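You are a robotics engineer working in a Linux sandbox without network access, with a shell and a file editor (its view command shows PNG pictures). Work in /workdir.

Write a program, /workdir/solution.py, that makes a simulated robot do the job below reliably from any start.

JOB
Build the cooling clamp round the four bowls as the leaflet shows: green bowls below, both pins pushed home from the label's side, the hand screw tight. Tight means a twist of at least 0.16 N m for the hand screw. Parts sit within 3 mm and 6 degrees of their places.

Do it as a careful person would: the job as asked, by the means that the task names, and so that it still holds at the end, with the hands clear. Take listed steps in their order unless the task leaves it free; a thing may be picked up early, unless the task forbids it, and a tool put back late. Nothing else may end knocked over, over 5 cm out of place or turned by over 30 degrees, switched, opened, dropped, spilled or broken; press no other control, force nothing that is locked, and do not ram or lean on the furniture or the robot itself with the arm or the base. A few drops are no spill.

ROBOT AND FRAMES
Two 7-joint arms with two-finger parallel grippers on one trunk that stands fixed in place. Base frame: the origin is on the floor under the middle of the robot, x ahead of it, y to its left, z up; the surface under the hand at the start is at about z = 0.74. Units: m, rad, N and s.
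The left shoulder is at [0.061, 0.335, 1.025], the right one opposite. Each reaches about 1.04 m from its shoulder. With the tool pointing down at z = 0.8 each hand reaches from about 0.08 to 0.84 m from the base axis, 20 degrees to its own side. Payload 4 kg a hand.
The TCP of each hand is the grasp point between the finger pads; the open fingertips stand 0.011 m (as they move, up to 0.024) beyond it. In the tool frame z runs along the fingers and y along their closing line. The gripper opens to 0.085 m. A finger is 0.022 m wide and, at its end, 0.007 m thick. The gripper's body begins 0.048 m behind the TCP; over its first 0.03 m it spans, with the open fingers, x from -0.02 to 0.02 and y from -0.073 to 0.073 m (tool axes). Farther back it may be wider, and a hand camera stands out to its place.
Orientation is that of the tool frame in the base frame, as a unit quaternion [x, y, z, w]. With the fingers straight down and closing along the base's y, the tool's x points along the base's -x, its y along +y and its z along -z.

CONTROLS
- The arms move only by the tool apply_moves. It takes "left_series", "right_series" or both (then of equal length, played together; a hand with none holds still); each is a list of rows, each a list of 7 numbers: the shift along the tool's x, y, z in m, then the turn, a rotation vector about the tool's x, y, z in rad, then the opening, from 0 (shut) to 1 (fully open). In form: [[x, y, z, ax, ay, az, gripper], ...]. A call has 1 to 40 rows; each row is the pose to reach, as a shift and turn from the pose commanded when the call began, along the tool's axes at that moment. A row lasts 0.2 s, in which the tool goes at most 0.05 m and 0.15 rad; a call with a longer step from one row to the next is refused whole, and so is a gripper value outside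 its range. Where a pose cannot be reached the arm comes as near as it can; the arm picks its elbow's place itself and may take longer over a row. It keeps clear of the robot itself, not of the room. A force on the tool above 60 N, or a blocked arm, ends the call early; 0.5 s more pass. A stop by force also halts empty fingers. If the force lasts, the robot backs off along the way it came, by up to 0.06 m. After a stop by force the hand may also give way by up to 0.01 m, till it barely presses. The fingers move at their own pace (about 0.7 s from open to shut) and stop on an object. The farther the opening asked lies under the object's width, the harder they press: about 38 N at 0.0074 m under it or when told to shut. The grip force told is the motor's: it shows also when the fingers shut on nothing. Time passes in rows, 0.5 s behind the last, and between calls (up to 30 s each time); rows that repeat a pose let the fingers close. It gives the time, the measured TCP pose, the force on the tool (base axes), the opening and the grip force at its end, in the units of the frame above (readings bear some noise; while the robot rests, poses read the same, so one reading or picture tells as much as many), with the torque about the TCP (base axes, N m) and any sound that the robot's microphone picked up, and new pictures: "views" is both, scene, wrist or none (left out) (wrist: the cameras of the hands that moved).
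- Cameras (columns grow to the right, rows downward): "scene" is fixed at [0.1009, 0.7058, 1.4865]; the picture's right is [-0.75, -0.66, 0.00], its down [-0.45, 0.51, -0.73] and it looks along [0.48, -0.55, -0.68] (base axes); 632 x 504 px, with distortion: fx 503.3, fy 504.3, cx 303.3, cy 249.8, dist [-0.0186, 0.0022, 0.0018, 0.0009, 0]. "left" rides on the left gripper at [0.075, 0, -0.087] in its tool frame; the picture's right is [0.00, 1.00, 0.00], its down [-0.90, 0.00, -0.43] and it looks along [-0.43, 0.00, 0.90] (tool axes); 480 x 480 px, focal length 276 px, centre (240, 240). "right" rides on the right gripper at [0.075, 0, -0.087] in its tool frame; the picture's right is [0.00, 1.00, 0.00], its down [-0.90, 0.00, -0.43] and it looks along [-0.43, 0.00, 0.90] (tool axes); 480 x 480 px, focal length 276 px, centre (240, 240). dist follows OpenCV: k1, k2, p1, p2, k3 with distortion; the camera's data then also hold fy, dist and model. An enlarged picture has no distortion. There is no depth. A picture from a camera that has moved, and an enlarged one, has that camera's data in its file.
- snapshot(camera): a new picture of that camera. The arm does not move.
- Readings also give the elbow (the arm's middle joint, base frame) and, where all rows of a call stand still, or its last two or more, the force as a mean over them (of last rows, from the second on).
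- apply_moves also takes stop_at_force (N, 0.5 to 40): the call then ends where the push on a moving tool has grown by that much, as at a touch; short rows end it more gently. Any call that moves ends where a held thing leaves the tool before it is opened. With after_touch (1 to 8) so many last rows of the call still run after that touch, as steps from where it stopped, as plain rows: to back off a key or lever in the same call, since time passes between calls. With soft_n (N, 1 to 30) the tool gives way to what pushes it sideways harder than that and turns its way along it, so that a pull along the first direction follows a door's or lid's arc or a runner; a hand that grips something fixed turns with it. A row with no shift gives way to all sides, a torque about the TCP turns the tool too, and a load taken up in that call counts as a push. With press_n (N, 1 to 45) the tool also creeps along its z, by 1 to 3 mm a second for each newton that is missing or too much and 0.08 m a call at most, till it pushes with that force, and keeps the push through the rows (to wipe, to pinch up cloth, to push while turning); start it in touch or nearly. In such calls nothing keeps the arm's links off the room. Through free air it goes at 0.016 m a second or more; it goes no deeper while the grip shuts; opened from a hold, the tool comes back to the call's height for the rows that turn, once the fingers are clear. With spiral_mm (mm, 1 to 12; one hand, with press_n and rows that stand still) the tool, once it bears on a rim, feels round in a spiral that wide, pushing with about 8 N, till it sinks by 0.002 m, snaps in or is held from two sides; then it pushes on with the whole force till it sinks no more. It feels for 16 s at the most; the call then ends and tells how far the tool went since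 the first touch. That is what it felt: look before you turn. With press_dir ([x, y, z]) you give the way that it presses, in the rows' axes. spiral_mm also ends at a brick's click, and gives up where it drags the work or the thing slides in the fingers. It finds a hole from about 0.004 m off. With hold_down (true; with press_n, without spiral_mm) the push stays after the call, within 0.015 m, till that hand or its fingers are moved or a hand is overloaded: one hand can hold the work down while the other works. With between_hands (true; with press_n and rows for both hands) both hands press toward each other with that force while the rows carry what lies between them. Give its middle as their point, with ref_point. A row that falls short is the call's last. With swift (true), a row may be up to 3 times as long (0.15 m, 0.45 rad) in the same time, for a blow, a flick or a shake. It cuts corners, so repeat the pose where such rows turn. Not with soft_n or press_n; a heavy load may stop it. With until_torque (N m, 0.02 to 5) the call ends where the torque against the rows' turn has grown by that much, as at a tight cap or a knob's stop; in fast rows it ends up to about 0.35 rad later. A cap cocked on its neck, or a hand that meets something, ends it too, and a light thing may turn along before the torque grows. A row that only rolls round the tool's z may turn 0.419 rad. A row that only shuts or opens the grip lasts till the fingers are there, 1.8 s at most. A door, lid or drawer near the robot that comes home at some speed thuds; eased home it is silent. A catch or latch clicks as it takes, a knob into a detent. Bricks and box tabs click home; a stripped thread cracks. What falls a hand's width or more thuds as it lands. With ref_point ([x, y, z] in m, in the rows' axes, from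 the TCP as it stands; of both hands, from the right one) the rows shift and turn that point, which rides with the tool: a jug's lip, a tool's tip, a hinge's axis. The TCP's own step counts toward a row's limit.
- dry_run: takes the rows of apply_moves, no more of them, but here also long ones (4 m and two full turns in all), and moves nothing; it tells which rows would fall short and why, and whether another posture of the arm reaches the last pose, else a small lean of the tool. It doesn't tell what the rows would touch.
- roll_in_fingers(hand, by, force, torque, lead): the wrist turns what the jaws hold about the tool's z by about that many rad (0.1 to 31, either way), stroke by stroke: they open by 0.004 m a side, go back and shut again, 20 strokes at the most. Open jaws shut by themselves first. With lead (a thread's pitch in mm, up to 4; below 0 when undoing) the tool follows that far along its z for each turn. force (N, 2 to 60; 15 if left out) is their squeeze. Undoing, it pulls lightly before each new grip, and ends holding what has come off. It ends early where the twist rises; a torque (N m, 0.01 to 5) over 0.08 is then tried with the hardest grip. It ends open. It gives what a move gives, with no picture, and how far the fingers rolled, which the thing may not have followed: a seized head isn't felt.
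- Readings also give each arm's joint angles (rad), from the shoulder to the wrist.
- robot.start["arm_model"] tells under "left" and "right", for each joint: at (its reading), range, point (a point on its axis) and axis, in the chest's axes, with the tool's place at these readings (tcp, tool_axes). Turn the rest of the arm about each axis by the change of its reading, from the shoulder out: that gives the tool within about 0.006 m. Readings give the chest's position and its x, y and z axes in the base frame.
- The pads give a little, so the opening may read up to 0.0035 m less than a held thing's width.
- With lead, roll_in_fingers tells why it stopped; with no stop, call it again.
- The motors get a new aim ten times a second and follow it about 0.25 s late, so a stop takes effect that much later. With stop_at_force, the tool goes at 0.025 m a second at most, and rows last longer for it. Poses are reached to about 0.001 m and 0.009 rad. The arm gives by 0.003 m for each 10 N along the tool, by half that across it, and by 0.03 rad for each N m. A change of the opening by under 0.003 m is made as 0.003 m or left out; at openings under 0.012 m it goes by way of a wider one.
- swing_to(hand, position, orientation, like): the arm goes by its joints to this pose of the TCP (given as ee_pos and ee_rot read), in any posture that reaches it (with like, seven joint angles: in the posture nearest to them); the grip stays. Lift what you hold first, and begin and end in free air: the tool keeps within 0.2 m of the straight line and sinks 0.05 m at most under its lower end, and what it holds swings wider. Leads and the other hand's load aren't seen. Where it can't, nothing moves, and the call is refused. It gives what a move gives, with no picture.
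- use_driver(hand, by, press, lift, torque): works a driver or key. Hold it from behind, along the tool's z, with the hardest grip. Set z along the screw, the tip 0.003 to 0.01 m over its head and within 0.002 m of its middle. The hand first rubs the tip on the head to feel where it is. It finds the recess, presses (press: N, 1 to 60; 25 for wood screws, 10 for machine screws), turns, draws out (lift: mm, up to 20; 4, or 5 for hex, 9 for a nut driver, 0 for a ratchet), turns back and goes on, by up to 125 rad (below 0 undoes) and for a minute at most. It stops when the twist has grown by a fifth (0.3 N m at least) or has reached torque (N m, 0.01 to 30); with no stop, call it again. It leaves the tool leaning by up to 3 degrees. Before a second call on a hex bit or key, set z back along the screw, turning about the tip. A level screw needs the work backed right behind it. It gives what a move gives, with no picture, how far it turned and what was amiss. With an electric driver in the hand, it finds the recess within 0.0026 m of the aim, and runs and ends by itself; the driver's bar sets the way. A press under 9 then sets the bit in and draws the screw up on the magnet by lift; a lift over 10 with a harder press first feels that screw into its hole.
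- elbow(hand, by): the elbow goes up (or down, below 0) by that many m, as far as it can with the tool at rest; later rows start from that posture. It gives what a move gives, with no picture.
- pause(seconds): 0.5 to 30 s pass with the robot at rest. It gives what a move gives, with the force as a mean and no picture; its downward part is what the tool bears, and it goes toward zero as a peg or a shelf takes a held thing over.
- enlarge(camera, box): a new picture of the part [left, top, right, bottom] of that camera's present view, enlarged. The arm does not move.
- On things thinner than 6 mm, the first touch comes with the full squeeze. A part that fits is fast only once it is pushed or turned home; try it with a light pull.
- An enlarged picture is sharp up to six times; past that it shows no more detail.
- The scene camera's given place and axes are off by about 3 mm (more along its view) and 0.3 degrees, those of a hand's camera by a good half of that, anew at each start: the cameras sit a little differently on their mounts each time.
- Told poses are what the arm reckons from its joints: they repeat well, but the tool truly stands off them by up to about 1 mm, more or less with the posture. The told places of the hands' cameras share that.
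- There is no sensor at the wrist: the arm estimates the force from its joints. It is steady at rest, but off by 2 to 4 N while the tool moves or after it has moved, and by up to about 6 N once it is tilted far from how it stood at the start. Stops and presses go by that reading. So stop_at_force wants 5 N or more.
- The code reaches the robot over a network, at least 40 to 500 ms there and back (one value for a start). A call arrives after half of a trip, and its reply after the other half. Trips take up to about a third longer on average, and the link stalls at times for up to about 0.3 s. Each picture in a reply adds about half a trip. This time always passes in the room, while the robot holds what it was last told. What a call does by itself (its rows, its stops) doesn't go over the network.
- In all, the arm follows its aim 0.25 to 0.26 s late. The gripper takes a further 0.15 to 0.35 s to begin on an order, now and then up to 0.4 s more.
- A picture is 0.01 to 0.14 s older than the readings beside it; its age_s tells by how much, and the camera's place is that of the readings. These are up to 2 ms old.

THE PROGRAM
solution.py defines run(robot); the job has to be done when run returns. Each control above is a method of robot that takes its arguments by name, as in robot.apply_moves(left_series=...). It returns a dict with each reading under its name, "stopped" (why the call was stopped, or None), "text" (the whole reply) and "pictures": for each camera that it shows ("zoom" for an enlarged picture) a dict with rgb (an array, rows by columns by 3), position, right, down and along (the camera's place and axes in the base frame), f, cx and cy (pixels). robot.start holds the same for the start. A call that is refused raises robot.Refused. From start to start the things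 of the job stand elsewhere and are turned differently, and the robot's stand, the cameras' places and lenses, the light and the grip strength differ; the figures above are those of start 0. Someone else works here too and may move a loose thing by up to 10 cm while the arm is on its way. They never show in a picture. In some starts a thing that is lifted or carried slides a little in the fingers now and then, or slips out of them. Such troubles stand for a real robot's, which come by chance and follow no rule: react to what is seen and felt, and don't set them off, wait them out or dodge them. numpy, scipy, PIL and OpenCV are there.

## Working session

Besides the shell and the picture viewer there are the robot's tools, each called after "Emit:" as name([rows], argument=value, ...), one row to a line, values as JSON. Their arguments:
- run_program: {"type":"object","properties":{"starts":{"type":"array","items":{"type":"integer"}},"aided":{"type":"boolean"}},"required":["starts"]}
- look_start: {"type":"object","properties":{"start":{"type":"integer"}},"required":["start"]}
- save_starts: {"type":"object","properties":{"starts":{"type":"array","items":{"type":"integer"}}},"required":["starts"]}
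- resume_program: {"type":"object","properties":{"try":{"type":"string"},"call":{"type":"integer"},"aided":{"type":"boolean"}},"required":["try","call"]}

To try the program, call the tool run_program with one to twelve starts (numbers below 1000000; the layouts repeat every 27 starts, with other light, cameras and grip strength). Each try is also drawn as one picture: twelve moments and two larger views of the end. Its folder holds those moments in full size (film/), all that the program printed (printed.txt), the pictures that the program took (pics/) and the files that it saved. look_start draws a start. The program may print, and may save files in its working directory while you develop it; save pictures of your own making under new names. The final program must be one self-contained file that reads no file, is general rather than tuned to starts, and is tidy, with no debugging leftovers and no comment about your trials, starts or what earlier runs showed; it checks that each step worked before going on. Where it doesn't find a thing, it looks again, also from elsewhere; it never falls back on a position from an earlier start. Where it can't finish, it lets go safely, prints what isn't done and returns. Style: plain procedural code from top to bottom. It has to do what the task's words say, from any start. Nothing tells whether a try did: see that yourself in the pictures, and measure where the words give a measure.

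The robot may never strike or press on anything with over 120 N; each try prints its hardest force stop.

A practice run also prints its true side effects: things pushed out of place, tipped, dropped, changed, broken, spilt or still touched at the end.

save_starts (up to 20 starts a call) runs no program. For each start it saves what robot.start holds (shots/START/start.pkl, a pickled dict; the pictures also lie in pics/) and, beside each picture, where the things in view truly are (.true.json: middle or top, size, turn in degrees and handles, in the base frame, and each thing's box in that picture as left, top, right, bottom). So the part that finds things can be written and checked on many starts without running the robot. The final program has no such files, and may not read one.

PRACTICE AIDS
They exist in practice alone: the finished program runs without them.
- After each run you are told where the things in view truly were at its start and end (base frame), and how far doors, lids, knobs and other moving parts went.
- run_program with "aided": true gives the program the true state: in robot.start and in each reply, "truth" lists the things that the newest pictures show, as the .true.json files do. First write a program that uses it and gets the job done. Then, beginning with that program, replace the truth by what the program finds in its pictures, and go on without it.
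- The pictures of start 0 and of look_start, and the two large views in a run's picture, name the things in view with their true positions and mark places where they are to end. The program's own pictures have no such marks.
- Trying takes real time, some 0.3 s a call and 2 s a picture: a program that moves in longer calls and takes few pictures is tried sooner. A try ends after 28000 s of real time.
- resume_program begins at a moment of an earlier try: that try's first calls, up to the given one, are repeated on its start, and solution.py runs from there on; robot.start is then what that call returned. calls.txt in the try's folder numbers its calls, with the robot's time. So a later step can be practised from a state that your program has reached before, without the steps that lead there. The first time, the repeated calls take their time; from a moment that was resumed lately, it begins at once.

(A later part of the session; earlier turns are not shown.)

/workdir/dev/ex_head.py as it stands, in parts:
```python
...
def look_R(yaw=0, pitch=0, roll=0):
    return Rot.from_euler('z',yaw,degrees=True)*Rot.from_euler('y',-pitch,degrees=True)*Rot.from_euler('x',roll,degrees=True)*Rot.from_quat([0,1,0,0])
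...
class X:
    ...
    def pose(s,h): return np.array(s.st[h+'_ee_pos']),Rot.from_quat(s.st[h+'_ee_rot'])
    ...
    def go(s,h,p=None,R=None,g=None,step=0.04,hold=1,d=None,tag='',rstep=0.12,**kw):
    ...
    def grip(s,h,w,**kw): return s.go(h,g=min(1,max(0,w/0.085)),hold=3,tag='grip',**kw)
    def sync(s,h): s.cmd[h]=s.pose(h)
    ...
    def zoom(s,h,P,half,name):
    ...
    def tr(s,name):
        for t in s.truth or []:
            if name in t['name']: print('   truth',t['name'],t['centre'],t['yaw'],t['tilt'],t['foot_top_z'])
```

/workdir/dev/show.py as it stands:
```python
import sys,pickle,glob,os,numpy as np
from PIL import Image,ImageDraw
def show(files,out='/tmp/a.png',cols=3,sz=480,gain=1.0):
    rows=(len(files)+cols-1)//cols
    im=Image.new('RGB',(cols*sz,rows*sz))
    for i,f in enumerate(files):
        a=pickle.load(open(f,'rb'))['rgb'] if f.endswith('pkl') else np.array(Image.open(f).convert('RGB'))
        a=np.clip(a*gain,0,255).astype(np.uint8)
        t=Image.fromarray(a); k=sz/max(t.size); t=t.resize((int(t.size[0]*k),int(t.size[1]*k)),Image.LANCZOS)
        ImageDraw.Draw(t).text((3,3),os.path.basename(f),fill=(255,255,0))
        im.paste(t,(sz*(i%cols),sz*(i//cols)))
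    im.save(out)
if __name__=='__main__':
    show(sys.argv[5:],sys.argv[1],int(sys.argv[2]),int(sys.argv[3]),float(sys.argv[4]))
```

```bash
cd /workdir/runs/006_start0; grep -v "truth guide" printed.txt | sed -e 's/stopped in row \([0-9]*\)[^[]*\[.*/STOP\1/' -e 's/ T \[[^]]*\]//' | cut -c1-330 | awk 'NR>8 && NR<17 || NR>24 && NR<34 || NR>41 && NR<48 || NR>62 && NR<95'; python3 ../../dev/show.py /tmp/a.png 3 420 1.4 0[1-9]*.pkl
```

```text
19.4 r  err [ 0.3  0.  -1.2] [-4.  1. -1.] at [0.5969, 0.0816, 0.8668] F [-1.0, 2.3, -0.9] gap 0.0101 37.9  
22.9 r  err [ 0.1  0.3 10.7] [2. 1. 0.] at [0.5967, 0.0819, 0.8287] F [-0.8, 1.4, 0.3] gap 0.0101 37.7 STOP13
24.6 r still err [-0.2 -0.1  0.1] [ 2. -2.  0.] at [0.5965, 0.0818, 0.8288] F [0.2, 4.5, -0.3] gap 0.0101 37.8  
26.3 r up2 err [ 0.2  0.2 -0.3] [ 2. -0.  2.] at [0.5969, 0.0821, 0.8304] F [-2.2, 4.0, -2.3] gap 0.0101 37.5  
29.6 r  err [ 0.2  0.2 18.1] [ 2. -2. -2.] at [0.5969, 0.0821, 0.8288] F [-1.7, 2.6, 0.2] gap 0.0101 38.1 STOP11
31.3 r still err [0.  0.  0.1] [-2. -0.  2.] at [0.5969, 0.0821, 0.8289] F [0.4, 5.6, -2.8] gap 0.0101 37.6  
33.4 r grip err [ 0.1 -0.7 -0.1] [-2. -0.  2.] at [0.597, 0.0814, 0.8287] F [-1.1, 2.1, -2.0] gap 0.0305 0.0  
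35.1 r up2 err [-0.2 -1.   0. ] [-2. -0.  2.] at [0.5967, 0.0811, 0.8308] F [-0.4, 2.3, -1.0] gap 0.0305 0.1  
54.7 r  err [ 0.  -0.2 -0.8] [ 2. -1.  0.] at [0.5996, -0.0218, 0.8672] F [-2.6, 1.6, -1.8] gap 0.0101 37.5  
56.9 r  err [ 0.3 -0.2 35.5] [ 2. -1.  0.] at [0.5999, -0.0218, 0.8535] F [0.2, 1.6, 0.3] gap 0.0101 38.0 STOP7
62.9 r press err [ -2.8   1.7 -24.4] [-8.  8. -1.] at [0.5971, -0.0201, 0.8291] F [-1.8, 3.7, -2.5] gap 0.0101 37.5 STOP9
64.5 r still err [ 0.  -0.1  0. ] [ 2. -2.  0.] at [0.5971, -0.0202, 0.8291] F [-2.0, 3.8, -2.3] gap 0.0101 37.8  
66.2 r up2 err [-0.1  0.2  0.1] [ 2. -2.  0.] at [0.597, -0.0199, 0.8312] F [-0.1, 1.4, -1.6] gap 0.0101 37.7  
68.9 r press err [-0.4  0.2 -2. ] [ 0. -6.  0.] at [0.5967, -0.0199, 0.8291] F [-4.7, -2.9, 15.4] gap 0.0101 37.7  
70.5 r still err [0.1 0.  0. ] [0. 0. 0.] at [0.5968, -0.0199, 0.8291] F [-4.7, -2.8, 15.2] gap 0.0101 37.8  
72.2 r up2 err [ 0.1  0.  -2. ] [-0.  2. -0.] at [0.5968, -0.0199, 0.8291] F [-3.7, -2.1, 12.2] gap 0.0101 37.4  
74.8 r grip err [ 0.   0.2 -2. ] [2. 6. 0.] at [0.5967, -0.0197, 0.8291] F [-0.2, 1.8, -1.4] gap 0.0305 0.3  
94.6 r  err [-0.4  0.1 -0.5] [ 4. -3.  1.] at [0.493, 0.0817, 0.9595] F [-1.8, 1.6, -1.7] gap 0.0101 37.9  
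96.7 r  err [-0.1 -0.4 -0.1] [ 4. -3. -1.] at [0.4933, 0.0782, 0.8679] F [-0.8, 2.7, -0.9] gap 0.0101 38.0  
98.9 r  err [ 0.2  0.8 35.3] [ 6. -3.  1.] at [0.4936, 0.0794, 0.8533] F [-3.0, 2.1, -1.9] gap 0.0101 38.0 STOP6
119.1 r press err [ -1.6   3.6 -23.6] [-24.  -6.  -2.] at [0.492, 0.083, 0.8297] F [-0.6, -7.5, 7.8] gap 0.0101 38.1  ['the right tool went since the first touch: [-0.0009, 0.0016, -0.0001]']
120.8 r still err [0. 0. 0.] [2. 0. 0.] at [0.492, 0.083, 0.8297] F [-0.8, -7.3, 7.4] gap 0.0101 38.1  
123.3 r grip err [ 0.2 -0.1  0.1] [2. 0. 0.] at [0.4922, 0.0829, 0.8298] F [-2.6, 2.1, -0.5] gap 0.0305 0.1  
174.8 r  err [ 0.9  0.3 -5. ] [ 6. -6. -1.] at [0.4931, -0.0207, 0.9463] F [-0.9, 2.3, -2.6] gap 0.0305 0.1  
178.1 r  err [-0.2 -0.1  0. ] [ 4. -6.  4.] at [0.4998, -0.3001, 1.0] F [-0.8, 1.2, -0.1] gap 0.0305 0.2  
185.6 l  err [-0.5  0.2  0.4] [-1.  1. -3.] at [0.3948, 0.2502, 0.8851] F [0.0, 0.0, -1.1] gap 0.0297 0.0  
187.9 l  err [-3.  -0.9 50.9] [0. 7. 4.] at [0.3973, 0.2491, 0.8769] F [1.0, -1.5, -1.8] gap 0.0297 0.0  ['left hand out of reach, approached as far as the arm can: row 1 (row 1: joint 4 at its end (1 is at the shoulder); short by 0.021 m and 0.0 rad)']
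189.2 l  err [-19.2  -1.1  76.3] [-2.  7.  4.] at [0.4011, 0.2489, 0.8677] F [0.0, 0.3, -3.2] gap 0.0297 0.0  ['left hand out of reach, approached as far as the arm can: row 2 (row 2: joint 4 at its end (1 is at the shoulder); short by 0.01 m and 0.0 rad)']
191.5 l grip err [0. 0. 0.] [7. 7. 0.] at [0.4011, 0.2489, 0.8677] F [1.4, 0.0, -1.2] gap 0.0 30.5  
193.6 l  err [-0.4 -0.7 -0. ] [7. 7. 0.] at [0.4007, 0.2482, 0.9077] F [1.5, -0.6, -1.2] gap 0.0 31.0  
   truth green foil bowl [0.733, 0.433, 0.769] -118.0 0 [0.752, 0.786]
   truth green foil bowl [0.486, 0.25, 0.769] 102.0 0 [0.752, 0.786]
196.8 l  err [ 0.  -0.1 -0.1] [ 9.  6. -1.] at [0.4011, 0.2488, 0.8676] F [0.2, -0.5, -1.7] gap 0.0 30.3  
198.9 l grip err [ 0.1 -0.2 -0.1] [7. 4. 0.] at [0.4012, 0.2487, 0.8676] F [0.2, -0.4, -1.7] gap 0.03 0.0  
200.0 l  err [ 2.4 -1.4 37.5] [ 5. 15.  3.] at [0.4026, 0.2486, 0.8635] F [1.1, -0.2, -2.5] gap 0.03 0.0  ['left hand out of reach, approached as far as the arm can: row 1 (row 1: joint 4 at its end (1 is at the shoulder); short by 0.016 m and 0.0 rad)']
   truth green foil bowl [0.733, 0.433, 0.769] -118.0 0 [0.752, 0.786]
   truth green foil bowl [0.486, 0.25, 0.769] 102.0 0 [0.752, 0.786]
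201.6 l  err [ 19.5  -1.2 -11.9] [  4. 273.   5.] at [0.4026, 0.2488, 0.8635] F [1.2, -0.2, -2.5] gap 0.03 0.1  ['left hand out of reach, approached as far as the arm can: row 1 (row 1: joint 4 at its end (1 is at the shoulder); short by 0.008 m and 0.087 rad)']
202.8 l  err [13.1 -2.2 45.5] [  5. 277.   3.] at [0.4033, 0.2478, 0.8638] F [1.9, -0.5, -1.4] gap 0.03 0.1  ['left hand out of reach, approached as far as the arm can: row 1 (row 1: joint 4 at its end (1 is at the shoulder); short by 0.015 m and 0.087 rad)']
203.8 l  err [-14.6  -2.6  72.4] [  9. 269.   5.] at [0.4039, 0.2474, 0.8624] F [0.2, -2.0, -2.1] gap 0.03 0.1  ['left hand out of reach, approached as far as the arm can: row 1 (row 1: joint 4 at its end (1 is at the shoulder); short by 0.008 m and 0.035 rad)']
206.1 l grip err [-0.1  0.2  0.1] [0. 0. 0.] at [0.4038, 0.2476, 0.8625] F [0.1, -1.2, -2.0] gap 0.0 30.6  
208.2 l  err [-0.1 -0.1  0.3] [0. 0. 0.] at [0.4038, 0.2473, 0.9027] F [2.6, -0.2, -1.3] gap 0.0 30.7  
   truth green foil bowl [0.733, 0.433, 0.769] -118.0 0 [0.752, 0.786]
   truth green foil bowl [0.486, 0.25, 0.769] 102.0 0 [0.752, 0.786]
211.5 l  err [0.1 0.4 0. ] [0. 0. 0.] at [0.404, 0.2478, 0.8624] F [-0.2, -0.5, -0.8] gap 0.0 30.6  
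213.8 l grip err [0.1 0.3 0.2] [0. 0. 0.] at [0.404, 0.2477, 0.8626] F [-0.2, -0.4, -0.8] gap 0.03 0.1  
214.9 l  err [13.8 -2.4 44.3] [  9. 269.   5.] at [0.404, 0.2476, 0.8626] F [-0.1, 0.2, -2.4] gap 0.03 0.0  ['left hand out of reach, approached as far as the arm can: row 1 (row 1: joint 4 at its end (1 is at the shoulder); short by 0.015 m and 0.087 rad)']
   truth green foil bowl [0.733, 0.433, 0.769] -118.0 0 [0.752, 0.786]
   truth green foil bowl [0.486, 0.25, 0.769] 102.0 0 [0.752, 0.786]
217.2 l  err [ 0.4 -0.4 -0.4] [-0. -2.  3.] at [0.409, 0.2496, 0.893] F [2.0, -0.9, -3.1] gap 0.03 0.0  
218.7 l  err [ 0.2 -0.2 -0.5] [ 1. -3.  3.] at [0.4114, 0.2498, 0.8332] F [-1.1, 1.4, -1.0] gap 0.03 0.0  
220.8 l  err [ 0.9 -0.4 -0.9] [-0. -5.  3.] at [0.4224, 0.2496, 0.7942] F [3.0, -0.6, -1.4] gap 0.03 0.0  
222.8 l grip err [ 2.  -0.6  1.6] [  1. -18.   2.] at [0.4235, 0.2494, 0.7967] F [1.4, -0.5, 2.9] gap 0.0123 38.0  
224.9 l  err [ 0.7 -0.3 -0.7] [-0. -2.  3.] at [0.4222, 0.2497, 0.8344] F [-0.4, 0.1, -1.8] gap 0.0073 38.2  
   truth green foil bowl [0.733, 0.433, 0.769] -118.0 0 [0.752, 0.786]
```

View /tmp/a.png

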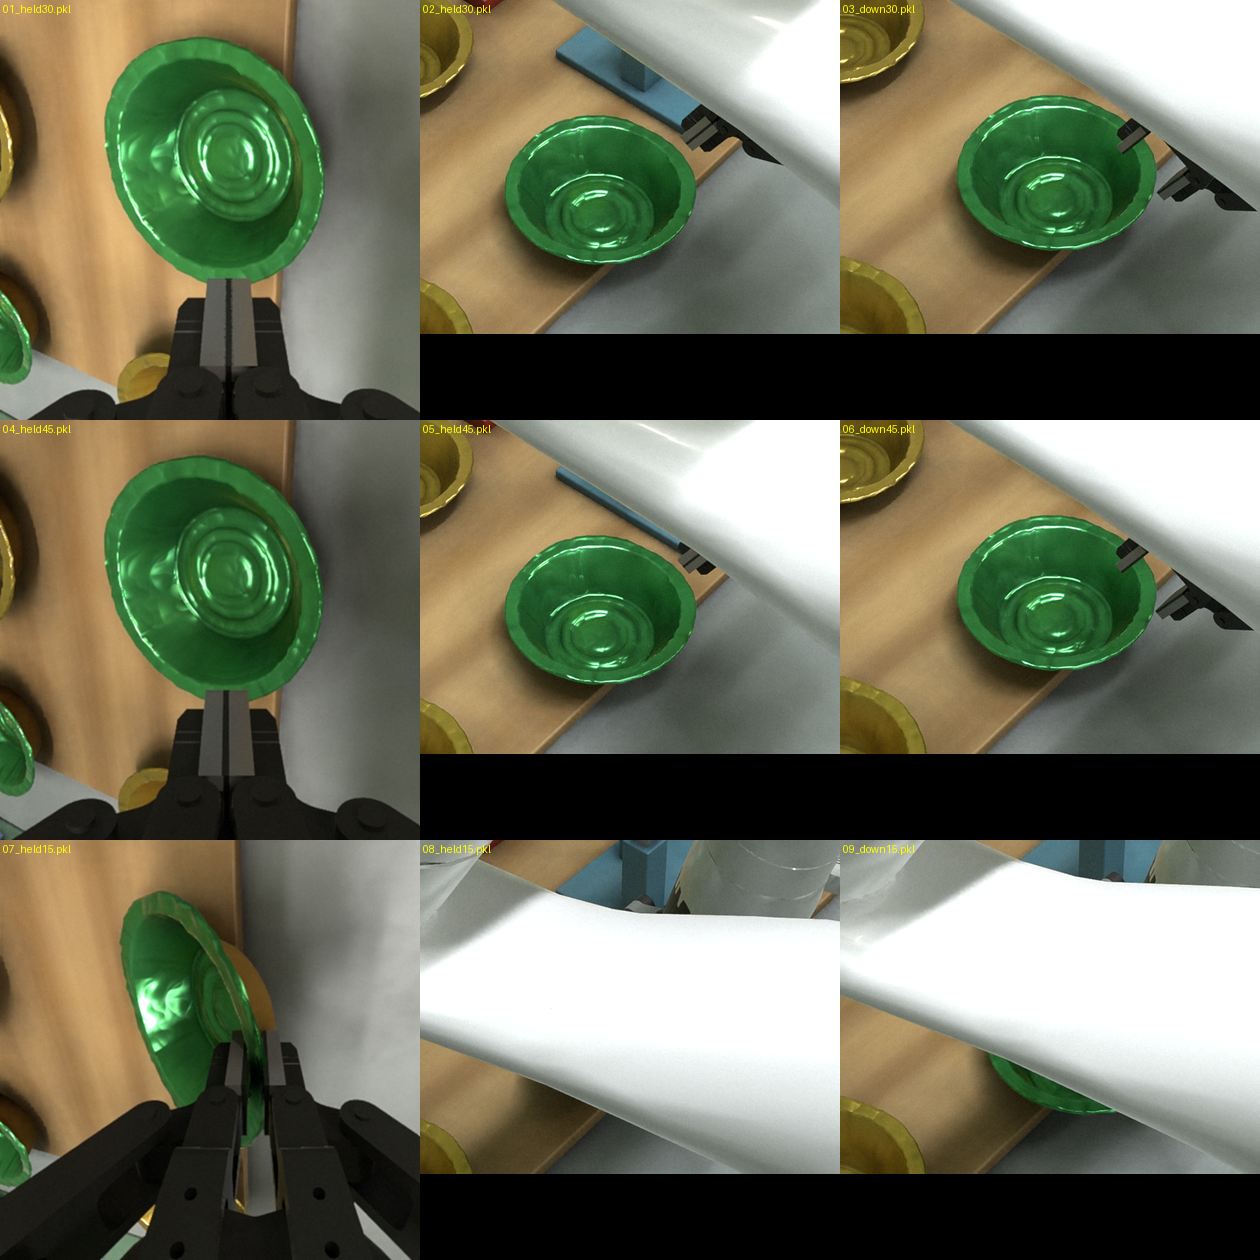

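```bash
cd /workdir; grep -n -B1 -A3 " 17[48]\.[0-9] s" runs/006_start0/calls.txt; cat dev/ex_head.py - > solution.py <<'E'
def run(robot):
    x=X(robot); h='left'; y0=0.03
    C=np.array([0.545,y0,0])
    bowls=[((0.486,0.25),230),((0.733,0.433),200),((0.702,0.247),180),((0.504,0.447),130)]
    tilt=48
    for i,(b,az) in enumerate(bowls):
        B=np.array([*b,0.786])
        R=look_R(az-90,0,-tilt); z=R.apply([0,0,1]); e=np.array([np.cos(np.radians(az)),np.sin(np.radians(az)),0])
        rim=B+e*0.0620+[0,0,-0.001]
        p=rim+z*(0.022-0.0235)
        if i==0:
            p0,R0=x.cmd[h]
            r=robot.dry_run(left_series=[[*R0.inv().apply(p+[0,0,0.15]-p0),*(R0.inv()*R).as_rotvec(),1]]);print(r.keys(),r['text'])
            r=robot.dry_run(left_series=[[*R0.inv().apply(np.array([0.3,0.3,0.9])-p0),*(R0.inv()*R).as_rotvec(),1]]);print(r['text'])
        x.go(h,p-z*0.04+[0,0,0.12],R,g=0.3,hold=3);x.sync(h)
        x.go(h,p-z*0.04,R)
        x.go(h,p,R,step=0.01)
        x.grip(h,0)
        x.go(h,d=[0,0,0.04],step=0.01)
        x.go(h,d=[0,0,0.12])
        x.zoom(h,B+[0,0,0.16],0.1,f'held{i}');x.tr('bowl')
        t=max([t for t in x.truth if 'bowl' in t['name']],key=lambda t:t['centre'][2])
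        pm,Rm=x.pose(h)
        q=Rm.inv().apply(np.array(t['centre'])-pm); print('in hand',q,t['tilt'],x.st['left_joint angles'])
        R=look_R(100,0,-tilt)
        x.go(h,C+[0,0,0.93]-R.apply(q),R,hold=3)
        x.go(h,C+[0,0,0.845-0.017]-R.apply(q),R,step=0.02,hold=3)
        x.zoom(h,C+[0,0,0.83],0.1,f'above{i}');x.tr('bowl');print(x.st['left_joint angles'])
        zr=0.798 if i==0 else 0.820+0.003*i
        x.go(h,C+[0,0,zr-0.017]-R.apply(q),R,step=0.004,stop_at_force=6)
        x.grip(h,0.022)
        x.zoom(h,C+[0,0,0.81],0.1,f'rel{i}')
        e=np.array([np.cos(np.radians(190)),np.sin(np.radians(190)),0])
        x.go(h,d=e*0.035+[0,0,0.02],step=0.005)
        x.zoom(h,C+[0,0,0.81],0.1,f'out{i}');x.tr('bowl')
        x.go(h,d=[0,0,0.14])
E
```

```text
62-62 172.7 s apply_moves
63:63 174.8 s apply_moves
64-64 175.2 s enlarge
65:65 178.1 s apply_moves
66-66 185.6 s apply_moves
67-67 187.9 s apply_moves
68-68 189.2 s apply_moves
```

Emit:
resume_program(try="006_start0", call=65, aided=true)

```text
start 0: the program ran to its end; ended at 303 s after 66 calls; force stops 0; side effects: none; picture: runs/007_start0/film.png
truly, at the start (base frame, m): guide rod middle [0.735, -0.145, 0.789], turned -90.0 degrees; guide rod middle [0.735, -0.2, 0.789], turned -90.0 degrees; guide rod middle [0.735, -0.255, 0.789], turned -90.0 degrees; guide rod middle [0.735, -0.31, 0.789], turned -90.0 degrees; green foil bowl middle [0.733, 0.433, 0.769], turned -118.0 degrees; green foil bowl middle [0.486, 0.25, 0.769], turned 102.0 degrees; gold foil bowl middle [0.702, 0.247, 0.769], turned -90.0 degrees; gold foil bowl middle [0.504, 0.447, 0.769], turned 123.0 degrees; wooden former middle [0.625, -0.22, 0.78], turned -90.0 degrees; yoke bar middle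 [0.71, 0.03, 0.759], turned -90.0 degrees; locking pin middle [0.519, -0.155, 0.767], turned -90.0 degrees; locking pin middle [0.519, -0.22, 0.767], turned -90.0 degrees; hand screw middle [0.505, -0.3, 0.777], turned 90.0 degrees; clamp base middle [0.545, 0.03, 0.815], turned -90.0 degrees; clamp parts board middle [0.62, 0.03, 0.759], turned -90.0 degrees
truly, at the end (base frame, m): guide rod middle [0.596, 0.081, 0.799], turned -89.0 degrees; guide rod middle [0.596, -0.021, 0.799], turned -90.0 degrees; guide rod middle [0.493, 0.081, 0.799], turned -90.0 degrees; guide rod middle [0.494, -0.022, 0.799], turned -89.0 degrees; green foil bowl middle [0.549, 0.03, 0.783], turned -124.0 degrees; green foil bowl middle [0.548, 0.03, 0.779], turned 60.0 degrees; gold foil bowl middle [0.549, 0.03, 0.789], turned -82.0 degrees; gold foil bowl middle [0.504, 0.447, 0.769], turned 123.0 degrees; wooden former middle [0.625, -0.22, 0.78], turned -90.0 degrees; yoke bar middle [0.71, 0.03, 0.759], turned -90.0 degrees; locking pin middle [0.519, -0.155, 0.767], turned -90.0 degrees; locking pin middle [0.519, -0.22, 0.767], turned -90.0 degrees; hand screw middle [0.505, -0.3, 0.777], turned 90.0 degrees; clamp base middle [0.545, 0.03, 0.815], turned -90.0 degrees; clamp parts board middle [0.62, 0.03, 0.759], turned -90.0 degrees
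an: row 1 (row 1: joint 4 at its end (1 is at the shoulder); short by 0.037 m and 0.07 rad)']
280.2 l  err [ -12.1 -286.2  178.3] [  7.   4. 636.] at [0.4513, 0.2091, 0.9643] F [3.7, -2.4, -2.8] T [0.12, 0.06, 0.05] gap 0.0255 0.1  ['left hand out of reach, approached as far as the arm can: row 2 (row 2: joint 4 at its end (1 is at the shoulder); short by 0.011 m and 0.017 rad)']
282.5 l grip err [-0.1  0.  -0.1] [0. 0. 0.] at [0.4512, 0.2091, 0.9642] F [3.7, -2.4, -2.8] T [0.1, 0.05, 0.06] gap 0.0 30.3  
284.4 l  err [-0.2  0.7  0. ] [0. 0. 0.] at [0.4511, 0.2098, 1.0043] F [1.5, -0.3, -1.4] T [-0.08, 0.17, -0.08] gap 0.0 30.7  
286.4 l  err [-0.6  0.5  0.6] [0. 0. 0.] at [0.4507, 0.2096, 1.1249] F [1.1, 0.1, -1.8] T [-0.15, -0.02, -0.11] gap 0.0 30.7  
   truth green foil bowl [0.549, 0.03, 0.783] -124.0 0 [0.766, 0.8]
   truth green foil bowl [0.548, 0.03, 0.779] 60.0 0 [0.762, 0.796]
   truth gold foil bowl [0.549, 0.03, 0.789] -82.0 0 [0.771, 0.806]
   truth gold foil bowl [0.504, 0.447, 0.769] 123.0 0 [0.752, 0.786]
in hand [0.1528 0.1549 0.3277] 0 [-1.346, 0.541, -2.286, 2.143, 1.178, 0.934, 0.386]
289.4 l  err [-0.1  0.5  0.1] [-5.  3. -0.] at [0.3806, 0.1567, 1.2645] F [2.0, -2.9, -2.5] T [0.19, -0.02, 0.24] gap 0.0 30.6  
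292.1 l  err [-0.4  0.4  0.1] [-4.  1.  2.] at [0.3803, 0.1566, 1.1625] F [0.8, -1.3, -2.1] T [0.1, -0.01, 0.11] gap 0.0 30.4  
   truth green foil bowl [0.549, 0.03, 0.783] -124.0 0 [0.766, 0.8]
   truth green foil bowl [0.548, 0.03, 0.779] 60.0 0 [0.762, 0.796]
   truth gold foil bowl [0.549, 0.03, 0.789] -82.0 0 [0.771, 0.806]
   truth gold foil bowl [0.504, 0.447, 0.769] 123.0 0 [0.752, 0.786]
[-1.421, 0.187, -2.611, 1.957, 0.96, 1.29, -0.054]
294.8 l  err [-0.3  0.   0.3] [-4.  1.  2.] at [0.3804, 0.1562, 1.1467] F [1.7, -2.9, -0.5] T [0.21, 0.12, 0.19] gap 0.0 30.9  
297.1 l grip err [-0.2  0.1  0.4] [-4.  1.  2.] at [0.3805, 0.1563, 1.1468] F [1.7, -2.8, -0.5] T [0.18, 0.1, 0.18] gap 0.0221 0.0  
300.5 l  err [-0.   0.2  0.4] [-5. -0.  1.] at [0.3462, 0.1503, 1.1668] F [0.4, -0.5, -2.1] T [0.05, -0.07, 0.0] gap 0.0221 0.0  
   truth green foil bowl [0.549, 0.03, 0.783] -124.0 0 [0.766, 0.8]
   truth green foil bowl [0.548, 0.03, 0.779] 60.0 0 [0.762, 0.796]
   truth gold foil bowl [0.549, 0.03, 0.789] -82.0 0 [0.771, 0.806]
   truth gold foil bowl [0.504, 0.447, 0.769] 123.0 0 [0.752, 0.786]
302.9 l  err [-0.   0.7 -0.2] [-6.  3.  3.] at [0.3462, 0.1508, 1.3062] F [-0.3, -2.2, -2.0] T [0.16, -0.28, 0.14] gap 0.0221 0.0
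```

```bash
cd /workdir/runs/007_start0; grep -v "truth g" printed.txt | sed -e 's/ T \[[^]]*\]//' | cut -c1-420 | awk 'NR<42'; grep -A4 "^[0-9].*" printed.txt | grep "truth" | grep -v " 0 \[0.752" | head -24;  python3 ../../dev/show.py /tmp/a.png 4 400 1.2 0*.pkl 1[01]*.pkl
```

```text
dict_keys(['stopped', 'text', 'every row is in reach', 'truth', 'pictures']) every row is in reach
left hand would fall short: row 1 (row 1: joint 4 at its end (1 is at the shoulder); short by 0.077 m and 0.873 rad; another posture of the arm reaches the last pose)
185.4 l  err [ 0.3  0.3 -0.3] [2. 1. 2.] at [0.4266, 0.1792, 0.9325] F [0.6, -2.2, -1.1] gap 0.0255 0.0  
187.0 l  err [ 0.5 -0.2 -0.1] [2. 1. 2.] at [0.4268, 0.1787, 0.8127] F [2.4, -1.8, -1.5] gap 0.0255 0.0  
189.1 l  err [ 0.1 -0.1 -0.3] [2. 3. 3.] at [0.4455, 0.2016, 0.7857] F [-0.5, -0.9, -2.6] gap 0.0255 0.0  
191.4 l grip err [0.7 0.  1.5] [ 5. -8.  5.] at [0.4461, 0.2017, 0.7875] F [1.9, -0.4, 1.5] gap 0.0084 37.5  
193.4 l  err [ 0.5 -0.2  0.4] [2. 1. 2.] at [0.4459, 0.2015, 0.8264] F [2.3, -1.2, -0.8] gap 0.0081 37.4  
195.3 l  err [ 0.4 -0.2  0.7] [-3. -0. -2.] at [0.4458, 0.2015, 0.9467] F [-1.1, -1.8, -2.0] gap 0.0081 37.8  
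in hand [ 0.0008 -0.0266  0.0588] 2 [0.709, 0.489, -0.265, 1.991, 1.009, 1.225, -0.902]
198.5 l  err [-0.9 -0.3  0.9] [-7. -2.  1.] at [0.4834, 0.0198, 0.9505] F [1.2, -1.5, -1.1] gap 0.0081 37.3  
201.2 l  err [-0.4 -0.8  0.5] [-5. -0.  1.] at [0.4839, 0.0193, 0.8481] F [2.8, -0.2, -1.2] gap 0.0081 37.8  
[0.836, 0.744, -0.312, 2.005, 1.59, 0.972, -1.012]
205.2 l  err [ 0.3 -0.7  0.7] [-7. -2.  1.] at [0.4846, 0.0194, 0.8013] F [0.4, -1.2, -1.9] gap 0.0081 37.6  
207.3 l grip err [ 0.4 -0.7  0.8] [-7.  1.  1.] at [0.4847, 0.0194, 0.8014] F [0.3, -1.2, -1.9] gap 0.0216 0.1  
210.8 l  err [ 0.2 -0.2  1. ] [-7. -2.  1.] at [0.45, 0.0138, 0.8216] F [2.1, -1.5, -1.4] gap 0.0216 0.1  
213.2 l  err [-0.3 -0.1  1. ] [-7.  1.  1.] at [0.4495, 0.0139, 0.9616] F [0.0, -1.0, -0.1] gap 0.0216 0.0  
216.9 l  err [ 0.3 -0.3 -0.1] [-0. -2. -6.] at [0.6461, 0.4009, 0.9327] F [1.5, -1.0, -2.6] gap 0.0255 0.0  
218.6 l  err [-0.4 -0.8  0.3] [ 0. -1.  4.] at [0.6454, 0.4004, 0.8131] F [0.3, -1.6, -0.4] gap 0.0255 0.1  
220.7 l  err [-0.1 -0.  -0.2] [ 0. -1.  4.] at [0.6736, 0.4114, 0.7858] F [0.5, -2.6, -0.6] gap 0.0255 0.0  
222.9 l grip err [ 0.2 -0.3  1.1] [ 5. -6.  1.] at [0.6739, 0.4111, 0.7871] F [2.3, -1.3, 1.4] gap 0.0073 37.4  
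225.0 l  err [-0.2 -0.4 -0.1] [ 1. -1.  3.] at [0.6735, 0.411, 0.8259] F [0.5, -1.7, -0.9] gap 0.0073 37.8  
226.9 l  err [ 0.1 -1.2  0.3] [ 1. -1.  3.] at [0.6738, 0.4102, 0.9463] F [1.0, -1.5, -3.3] gap 0.0073 37.2  
in hand [-0.003  -0.0264  0.0582] 1 [0.007, 0.49, 0.016, 1.963, 2.014, 0.276, -0.7]
231.1 l  err [ 1.6 -0.5  0.8] [ 1. -1.  4.] at [0.4871, 0.016, 0.9502] F [3.2, -0.5, -0.4] gap 0.0073 38.2  
233.8 l  err [ 1.6 -0.4  0.6] [ 1. -1.  4.] at [0.4871, 0.0161, 0.848] F [1.4, -1.1, -1.4] gap 0.0073 37.0  
[0.908, 0.738, -0.211, 1.988, 1.553, 0.913, -0.991]
236.6 l  err [ 1.8 -0.8  0.6] [ 1. -1.  4.] at [0.4873, 0.0157, 0.826] F [1.9, -1.8, -0.4] gap 0.0073 37.4  
238.6 l grip err [ 1.8 -0.9  0.7] [ 1. -1.  4.] at [0.4873, 0.0156, 0.8261] F [1.8, -1.8, -0.4] gap 0.0221 0.1  
242.1 l  err [ 1.7 -1.3  0.5] [ 1. -1.  4.] at [0.4527, 0.0091, 0.8459] F [0.9, -0.6, -0.4] gap 0.0221 0.0  
244.6 l  err [ 1.3 -0.3  1.5] [-0. -0.  4.] at [0.4523, 0.0101, 0.9869] F [1.4, -0.2, -2.9] gap 0.0221 0.0  
247.8 l  err [ 0.1 -0.1 -0.1] [-4.  2.  3.] at [0.6093, 0.2469, 0.9327] F [1.6, -0.4, -1.0] gap 0.026 0.0  
249.5 l  err [0.4 0.4 0.3] [ 3. -3.  3.] at [0.6096, 0.2474, 0.8131] F [0.3, -2.2, -1.8] gap 0.026 0.1  
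251.4 l  err [0.8 0.7 0.5] [ 3. -3.  3.] at [0.6397, 0.2477, 0.7865] F [2.9, -1.3, -0.2] gap 0.026 0.1  
253.5 l grip err [1.2 0.3 1.7] [ 3. -9.  3.] at [0.6401, 0.2473, 0.7877] F [1.8, -2.1, 1.1] gap 0.0092 38.0  
255.6 l  err [1.2 0.1 0.5] [ 3. -3.  3.] at [0.6401, 0.2471, 0.8265] F [1.0, -0.8, -1.6] gap 0.0092 37.7  
257.5 l  err [ 0.3 -0.1  1.3] [ 3. -3.  3.] at [0.6392, 0.2469, 0.9473] F [1.5, -2.5, -1.9] gap 0.0092 38.0  
in hand [ 0.0002 -0.0254  0.0588] 2 [0.089, 0.436, -0.194, 2.08, 2.229, 0.325, -0.803]
260.9 l  err [ 0.  -0.7 -0.7] [ 4. -0.  1.] at [0.4852, 0.0189, 0.9498] F [3.5, -1.2, -0.2] gap 0.0092 37.5  
263.6 l  err [ 1.  -0.3 -0.4] [ 4. -0.  1.] at [0.4862, 0.0193, 0.8481] F [3.8, -1.8, -0.4] gap 0.0092 38.3  
[0.874, 0.74, -0.255, 1.998, 1.571, 0.939, -0.997]
266.2 l  err [ 1.  -0.2 -0.3] [ 3. -1. -1.] at [0.4862, 0.0194, 0.8292] F [-0.7, -0.8, -0.5] gap 0.0092 38.3  
   truth green foil bowl [0.486, 0.248, 0.927] 100.0 2 [0.907, 0.947]
   truth green foil bowl [0.545, 0.028, 0.829] 60.0 2 [0.809, 0.848]
   truth green foil bowl [0.545, 0.029, 0.779] 60.0 0 [0.762, 0.796]
   truth green foil bowl [0.73, 0.434, 0.927] -116.0 1 [0.909, 0.946]
   truth green foil bowl [0.545, 0.029, 0.779] 60.0 0 [0.762, 0.796]
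   truth green foil bowl [0.547, 0.029, 0.829] -126.0 1 [0.81, 0.848]
   truth green foil bowl [0.545, 0.029, 0.779] 60.0 0 [0.762, 0.796]
   truth green foil bowl [0.548, 0.03, 0.783] -124.0 0 [0.766, 0.8]
   truth green foil bowl [0.547, 0.03, 0.779] 60.0 0 [0.762, 0.796]
   truth green foil bowl [0.548, 0.03, 0.783] -124.0 0 [0.766, 0.8]
   truth green foil bowl [0.547, 0.03, 0.779] 60.0 0 [0.762, 0.796]
   truth gold foil bowl [0.7, 0.247, 0.927] -90.0 2 [0.908, 0.946]
   truth green foil bowl [0.548, 0.03, 0.783] -124.0 0 [0.766, 0.8]
   truth green foil bowl [0.547, 0.03, 0.779] 60.0 0 [0.762, 0.796]
   truth gold foil bowl [0.547, 0.03, 0.828] -80.0 2 [0.809, 0.848]
   truth green foil bowl [0.549, 0.03, 0.783] -124.0 0 [0.766, 0.8]
   truth green foil bowl [0.548, 0.03, 0.779] 60.0 0 [0.762, 0.796]
   truth gold foil bowl [0.549, 0.03, 0.789] -82.0 0 [0.771, 0.806]
   truth green foil bowl [0.549, 0.03, 0.783] -124.0 0 [0.766, 0.8]
   truth green foil bowl [0.548, 0.03, 0.779] 60.0 0 [0.762, 0.796]
   truth gold foil bowl [0.549, 0.03, 0.789] -82.0 0 [0.771, 0.806]
   truth green foil bowl [0.549, 0.03, 0.783] -124.0 0 [0.766, 0.8]
   truth green foil bowl [0.548, 0.03, 0.779] 60.0 0 [0.762, 0.796]
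   truth gold foil bowl [0.549, 0.03, 0.789] -82.0 0 [0.771, 0.806]
```

View /tmp/a.png

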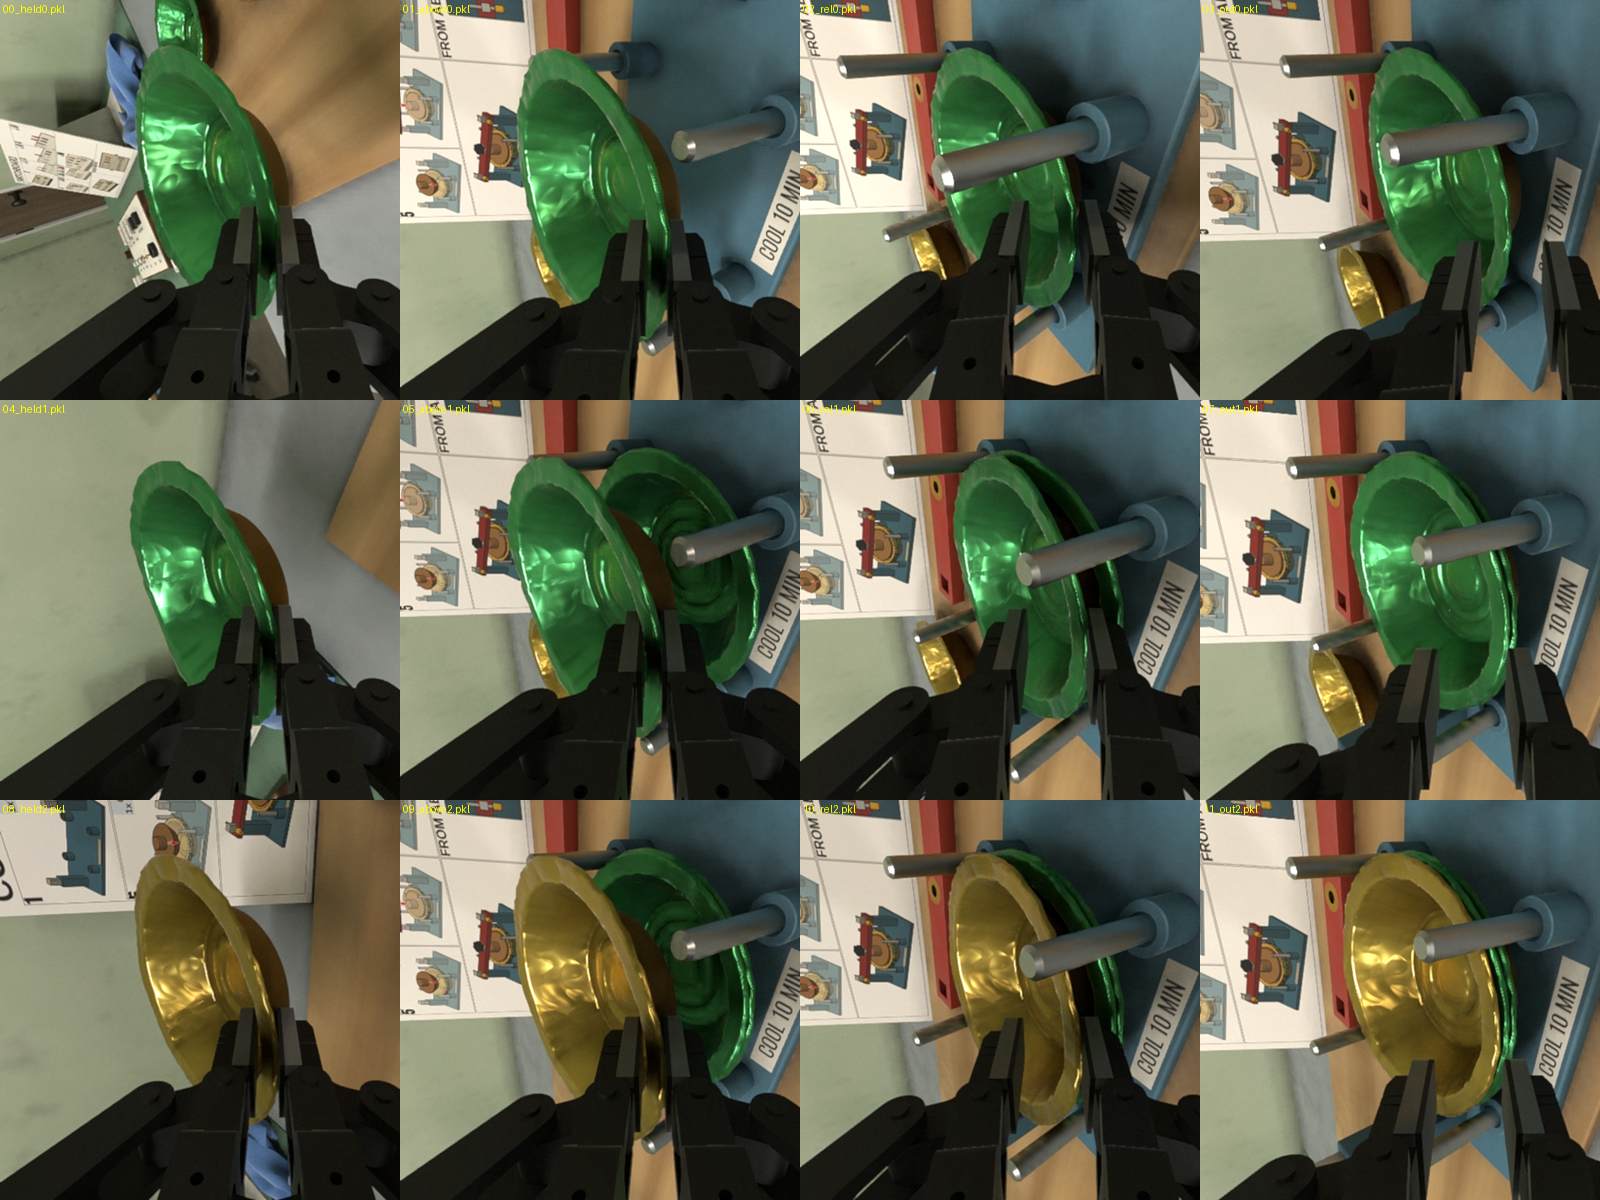

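```bash
cd /workdir; grep -n " 2[67][0-9]\.[0-9] s" runs/007_start0/calls.txt | tail -8; grep "^27[0-9]" runs/007_start0/printed.txt | cut -c1-150; cat dev/ex_head.py - > solution.py <<'E'
def run(robot):
    x=X(robot); h='left'; y0=0.03
    C=np.array([0.545,y0,0])
    tilt=48
    x.go(h,d=[0,0,0.05],hold=3);x.sync(h)
    for i,(b,az) in [(3,((0.504,0.447),270-360+180+20))]:
        B=np.array([*b,0.786])
        R=look_R(az-90,0,-tilt); z=R.apply([0,0,1]); e=np.array([np.cos(np.radians(az)),np.sin(np.radians(az)),0])
        rim=B+e*0.0620+[0,0,-0.001]
        p=rim+z*(0.022-0.0235)
        x.go(h,[0.62,0.3,1.0],look_R(60,0,-tilt),g=0.3)
        x.go(h,p-z*0.04+[0,0,0.12],R,g=0.3,hold=3);x.sync(h)
        x.go(h,p-z*0.04,R)
        x.go(h,p,R,step=0.01)
        x.grip(h,0)
        x.go(h,d=[0,0,0.04],step=0.01)
        x.go(h,d=[0,0,0.12])
        x.zoom(h,B+[0,0,0.16],0.1,f'held{i}');x.tr('bowl')
        t=max([t for t in x.truth if 'bowl' in t['name']],key=lambda t:t['centre'][2])
        pm,Rm=x.pose(h)
        q=Rm.inv().apply(np.array(t['centre'])-pm); print('in hand',q,t['tilt'],x.st['left_joint angles'])
        x.go(h,[0.62,0.3,0.96],look_R(60,0,-tilt))
        R=look_R(100,0,-tilt)
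        x.go(h,C+[0,0,0.93]-R.apply(q),R,hold=3)
        x.go(h,C+[0,0,0.845-0.017]-R.apply(q),R,step=0.02,hold=3)
        zr=0.828
        x.go(h,C+[0,0,zr-0.017]-R.apply(q),R,step=0.004,stop_at_force=6)
        x.grip(h,0.022)
        e=np.array([np.cos(np.radians(190)),np.sin(np.radians(190)),0])
        x.go(h,d=e*0.035+[0,0,0.02],step=0.005)
        x.zoom(h,C+[0,0,0.81],0.1,f'out{i}');x.tr('bowl')
        x.go(h,d=[0,0,0.14])
    x.go(h,[0.5,0.35,1.05],look_R(0,0),g=1)
    h='right'
    F=np.array([0.625,-0.22,0.808]);R=look_R(0,10)
    x.go(h,F+[0,0,0.1],R,g=0.8,hold=3);x.sync(h)
    x.go(h,F+[0,0,-0.002],R,step=0.02)
    x.grip(h,0)
    x.go(h,d=[0,0,0.14]);x.zoom(h,F+[0,0,0.13],0.07,'former');x.tr('former')
    x.go(h,C+[0,0,0.95],hold=2)
    x.go(h,C+[0,0,0.86],hold=2);x.zoom(h,C+[0,0,0.82],0.09,'former');x.tr('former')
    x.go(h,d=[0,0,-0.05],step=0.004,stop_at_force=10);x.zoom(h,C+[0,0,0.82],0.09,'former');x.tr('former');x.tr('bowl')
    x.grip(h,0.06)
    x.go(h,d=[0,0,0.12]);x.zoom(h,C+[0,0,0.82],0.12,'former');x.tr('former');x.tr('bowl')
    Y=np.array([0.71,y0,0.766]);R=look_R(-90,0,-20)
    x.go(h,Y+[0,0,0.18],look_R(-90,0,0)*Rot.from_rotvec([0,0,0]) if 0 else R,g=0.7,hold=3);x.sync(h)
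    x.go(h,[0.5,-0.3,1.0],look_R(0,0),g=1)
E
```

```text
110:110 266.2 s apply_moves
111:111 268.3 s apply_moves
112:112 268.6 s enlarge
113:113 271.7 s apply_moves
114:114 272.1 s enlarge
115:115 274.1 s apply_moves
116:116 277.0 s apply_moves
117:117 278.6 s apply_moves
271.7 l  err [ 0.7 -0.2 -0.3] [ 4. -0.  1.] at [0.4514, 0.0133, 0.8492] F [1.1, -0.7, -2.2] T [0.09, -0.19, -0.09] gap 0.0216 0.0  
274.1 l  err [ 0.6 -0.3  0.4] [3. 0. 2.] at [0.4513, 0.0132, 0.9899] F [2.4, -0.3, -1.1] T [0.07, 0.19, -0.07] gap 0.0216 0.1  
277.0 l  err [   4.4 -318.1   35.8] [ -2.  -1. 663.] at [0.4487, 0.2, 0.9686] F [1.7, -0.4, -0.2] T [-0.07, 0.14, -0.06] gap 0.0255 0.0  ['left hand o
278.6 l  err [   4.5 -316.7  154.8] [ -2.  -1. 655.] at [0.4488, 0.2014, 0.9676] F [2.7, -1.1, -1.6] T [0.1, 0.07, 0.12] gap 0.0255 0.0  ['left hand o
```

Emit:
resume_program(try="007_start0", call=115, aided=true)

```text
start 0: the program ran to its end; ended at 345 s after 33 calls; force stops 0; side effects: none; picture: runs/008_start0/film.png
truly, at the start (base frame, m): guide rod middle [0.735, -0.145, 0.789], turned -90.0 degrees; guide rod middle [0.735, -0.2, 0.789], turned -90.0 degrees; guide rod middle [0.735, -0.255, 0.789], turned -90.0 degrees; guide rod middle [0.735, -0.31, 0.789], turned -90.0 degrees; green foil bowl middle [0.733, 0.433, 0.769], turned -118.0 degrees; green foil bowl middle [0.486, 0.25, 0.769], turned 102.0 degrees; gold foil bowl middle [0.702, 0.247, 0.769], turned -90.0 degrees; gold foil bowl middle [0.504, 0.447, 0.769], turned 123.0 degrees; wooden former middle [0.625, -0.22, 0.78], turned -90.0 degrees; yoke bar middle [0.71, 0.03, 0.759], turned -90.0 degrees; locking pin middle [0.519, -0.155, 0.767], turned -90.0 degrees; locking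 pin middle [0.519, -0.22, 0.767], turned -90.0 degrees; hand screw middle [0.505, -0.3, 0.777], turned 90.0 degrees; clamp base middle [0.545, 0.03, 0.815], turned -90.0 degrees; clamp parts board middle [0.62, 0.03, 0.759], turned -90.0 degrees
truly, at the end (base frame, m): guide rod middle [0.596, 0.081, 0.799], turned -89.0 degrees; guide rod middle [0.596, -0.021, 0.799], turned -90.0 degrees; guide rod middle [0.493, 0.081, 0.799], turned -90.0 degrees; guide rod middle [0.494, -0.022, 0.799], turned -89.0 degrees; green foil bowl middle [0.547, 0.03, 0.783], turned -123.0 degrees; green foil bowl middle [0.548, 0.03, 0.779], turned 60.0 degrees; gold foil bowl middle [0.547, 0.03, 0.788], turned -83.0 degrees; gold foil bowl middle [0.548, 0.03, 0.793], turned -155.0 degrees; wooden former middle [0.546, 0.029, 0.808], turned -82.0 degrees; yoke bar middle [0.71, 0.03, 0.759], turned -90.0 degrees; locking pin middle [0.519, -0.155, 0.767], turned -90.0 degrees; locking pin middle [0.519, -0.22, 0.767], turned -90.0 degrees; hand screw middle [0.505, -0.3, 0.777], turned 90.0 degrees; clamp base middle [0.545, 0.03, 0.815], turned -90.0 degrees; clamp parts board middle [0.62, 0.03, 0.759], turned -90.0 degrees
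0683 0.1  
323.2 r grip err [0.7 0.3 2.1] [ 0. -4. -4.] at [0.6257, -0.2197, 0.8081] F [0.8, 1.5, 1.0] T [-0.2, -0.05, -0.02] gap 0.0361 37.6  
325.0 r  err [-0.2 -0.6  0.3] [ 0. -2. -4.] at [0.6248, -0.2206, 0.9463] F [-2.1, 1.0, -2.4] T [-0.04, -0.29, -0.04] gap 0.0361 37.8  
   truth wooden former [0.625, -0.221, 0.918] -90.0 0 [0.89, 0.946]
328.3 r  err [-0.6  0.2 -0.6] [ 0. -2. -4.] at [0.5444, 0.0302, 0.9494] F [-0.4, -0.3, -1.3] T [0.09, 0.03, 0.02] gap 0.0361 37.4  
330.1 r  err [ 0.4  0.2 -0.7] [ 0. -2. -4.] at [0.5454, 0.0302, 0.8593] F [-0.5, 1.3, -0.8] T [-0.11, -0.09, -0.08] gap 0.0356 38.2  
   truth wooden former [0.545, 0.03, 0.83] -82.0 1 [0.801, 0.859]
333.5 r  err [ 1.   0.2 26.9] [ 2. -4. -4.] at [0.546, 0.0302, 0.8369] F [-0.1, 1.6, 0.2] T [-0.16, 0.03, 0.04] gap 0.0356 37.9 stopped in row 10 (right hand): the force on the tool changed by as much as was asked; the commanded pose now lies on the row's line, as far along as the tool got ["stopped in row 10 (right hand): the force on the tool changed by as much as was asked; the commanded pose now lies on the row's line, as far along as the tool got"]
   truth wooden former [0.546, 0.029, 0.808] -82.0 0 [0.779, 0.836]
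   truth green foil bowl [0.547, 0.03, 0.782] -124.0 0 [0.765, 0.8]
   truth green foil bowl [0.548, 0.03, 0.779] 60.0 0 [0.761, 0.796]
   truth gold foil bowl [0.547, 0.03, 0.787] -83.0 0 [0.77, 0.805]
   truth gold foil bowl [0.548, 0.03, 0.793] -155.0 0 [0.775, 0.81]
336.2 r grip err [-0.8 -0.3 -1.4] [0. 2. 0.] at [0.5452, 0.0299, 0.8355] F [1.5, 2.2, -0.7] T [-0.3, 0.25, -0.02] gap 0.0605 0.0  
338.1 r  err [-0.5  0.  -0.9] [0. 2. 0.] at [0.5455, 0.0302, 0.956] F [-2.6, -0.4, -1.3] T [-0.05, -0.27, -0.02] gap 0.0605 0.1  
   truth wooden former [0.546, 0.029, 0.808] -82.0 0 [0.78, 0.837]
   truth green foil bowl [0.547, 0.03, 0.783] -123.0 0 [0.766, 0.8]
   truth green foil bowl [0.548, 0.03, 0.779] 60.0 0 [0.762, 0.796]
   truth gold foil bowl [0.547, 0.03, 0.788] -83.0 0 [0.771, 0.805]
   truth gold foil bowl [0.548, 0.03, 0.793] -155.0 0 [0.776, 0.811]
341.5 r  err [-90.9   0.2   3.9] [  73. -233.  870.] at [0.6191, 0.0302, 0.9499] F [-1.0, 1.8, -2.2] T [-0.19, -0.05, 0.02] gap 0.0605 0.0  ['right hand out of reach, approached as far as the arm can: row 7 (row 7: joint 4 at its end (1 is at the shoulder); short by 0.009 m and 0.087 rad)']
344.9 r  err [-1.  -0.3  1.6] [-4.  8. -2.] at [0.499, -0.3003, 1.0016] F [0.2, 1.9, -0.8] T [-0.12, 0.07, -0.14] gap 0.0851 0.1
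```

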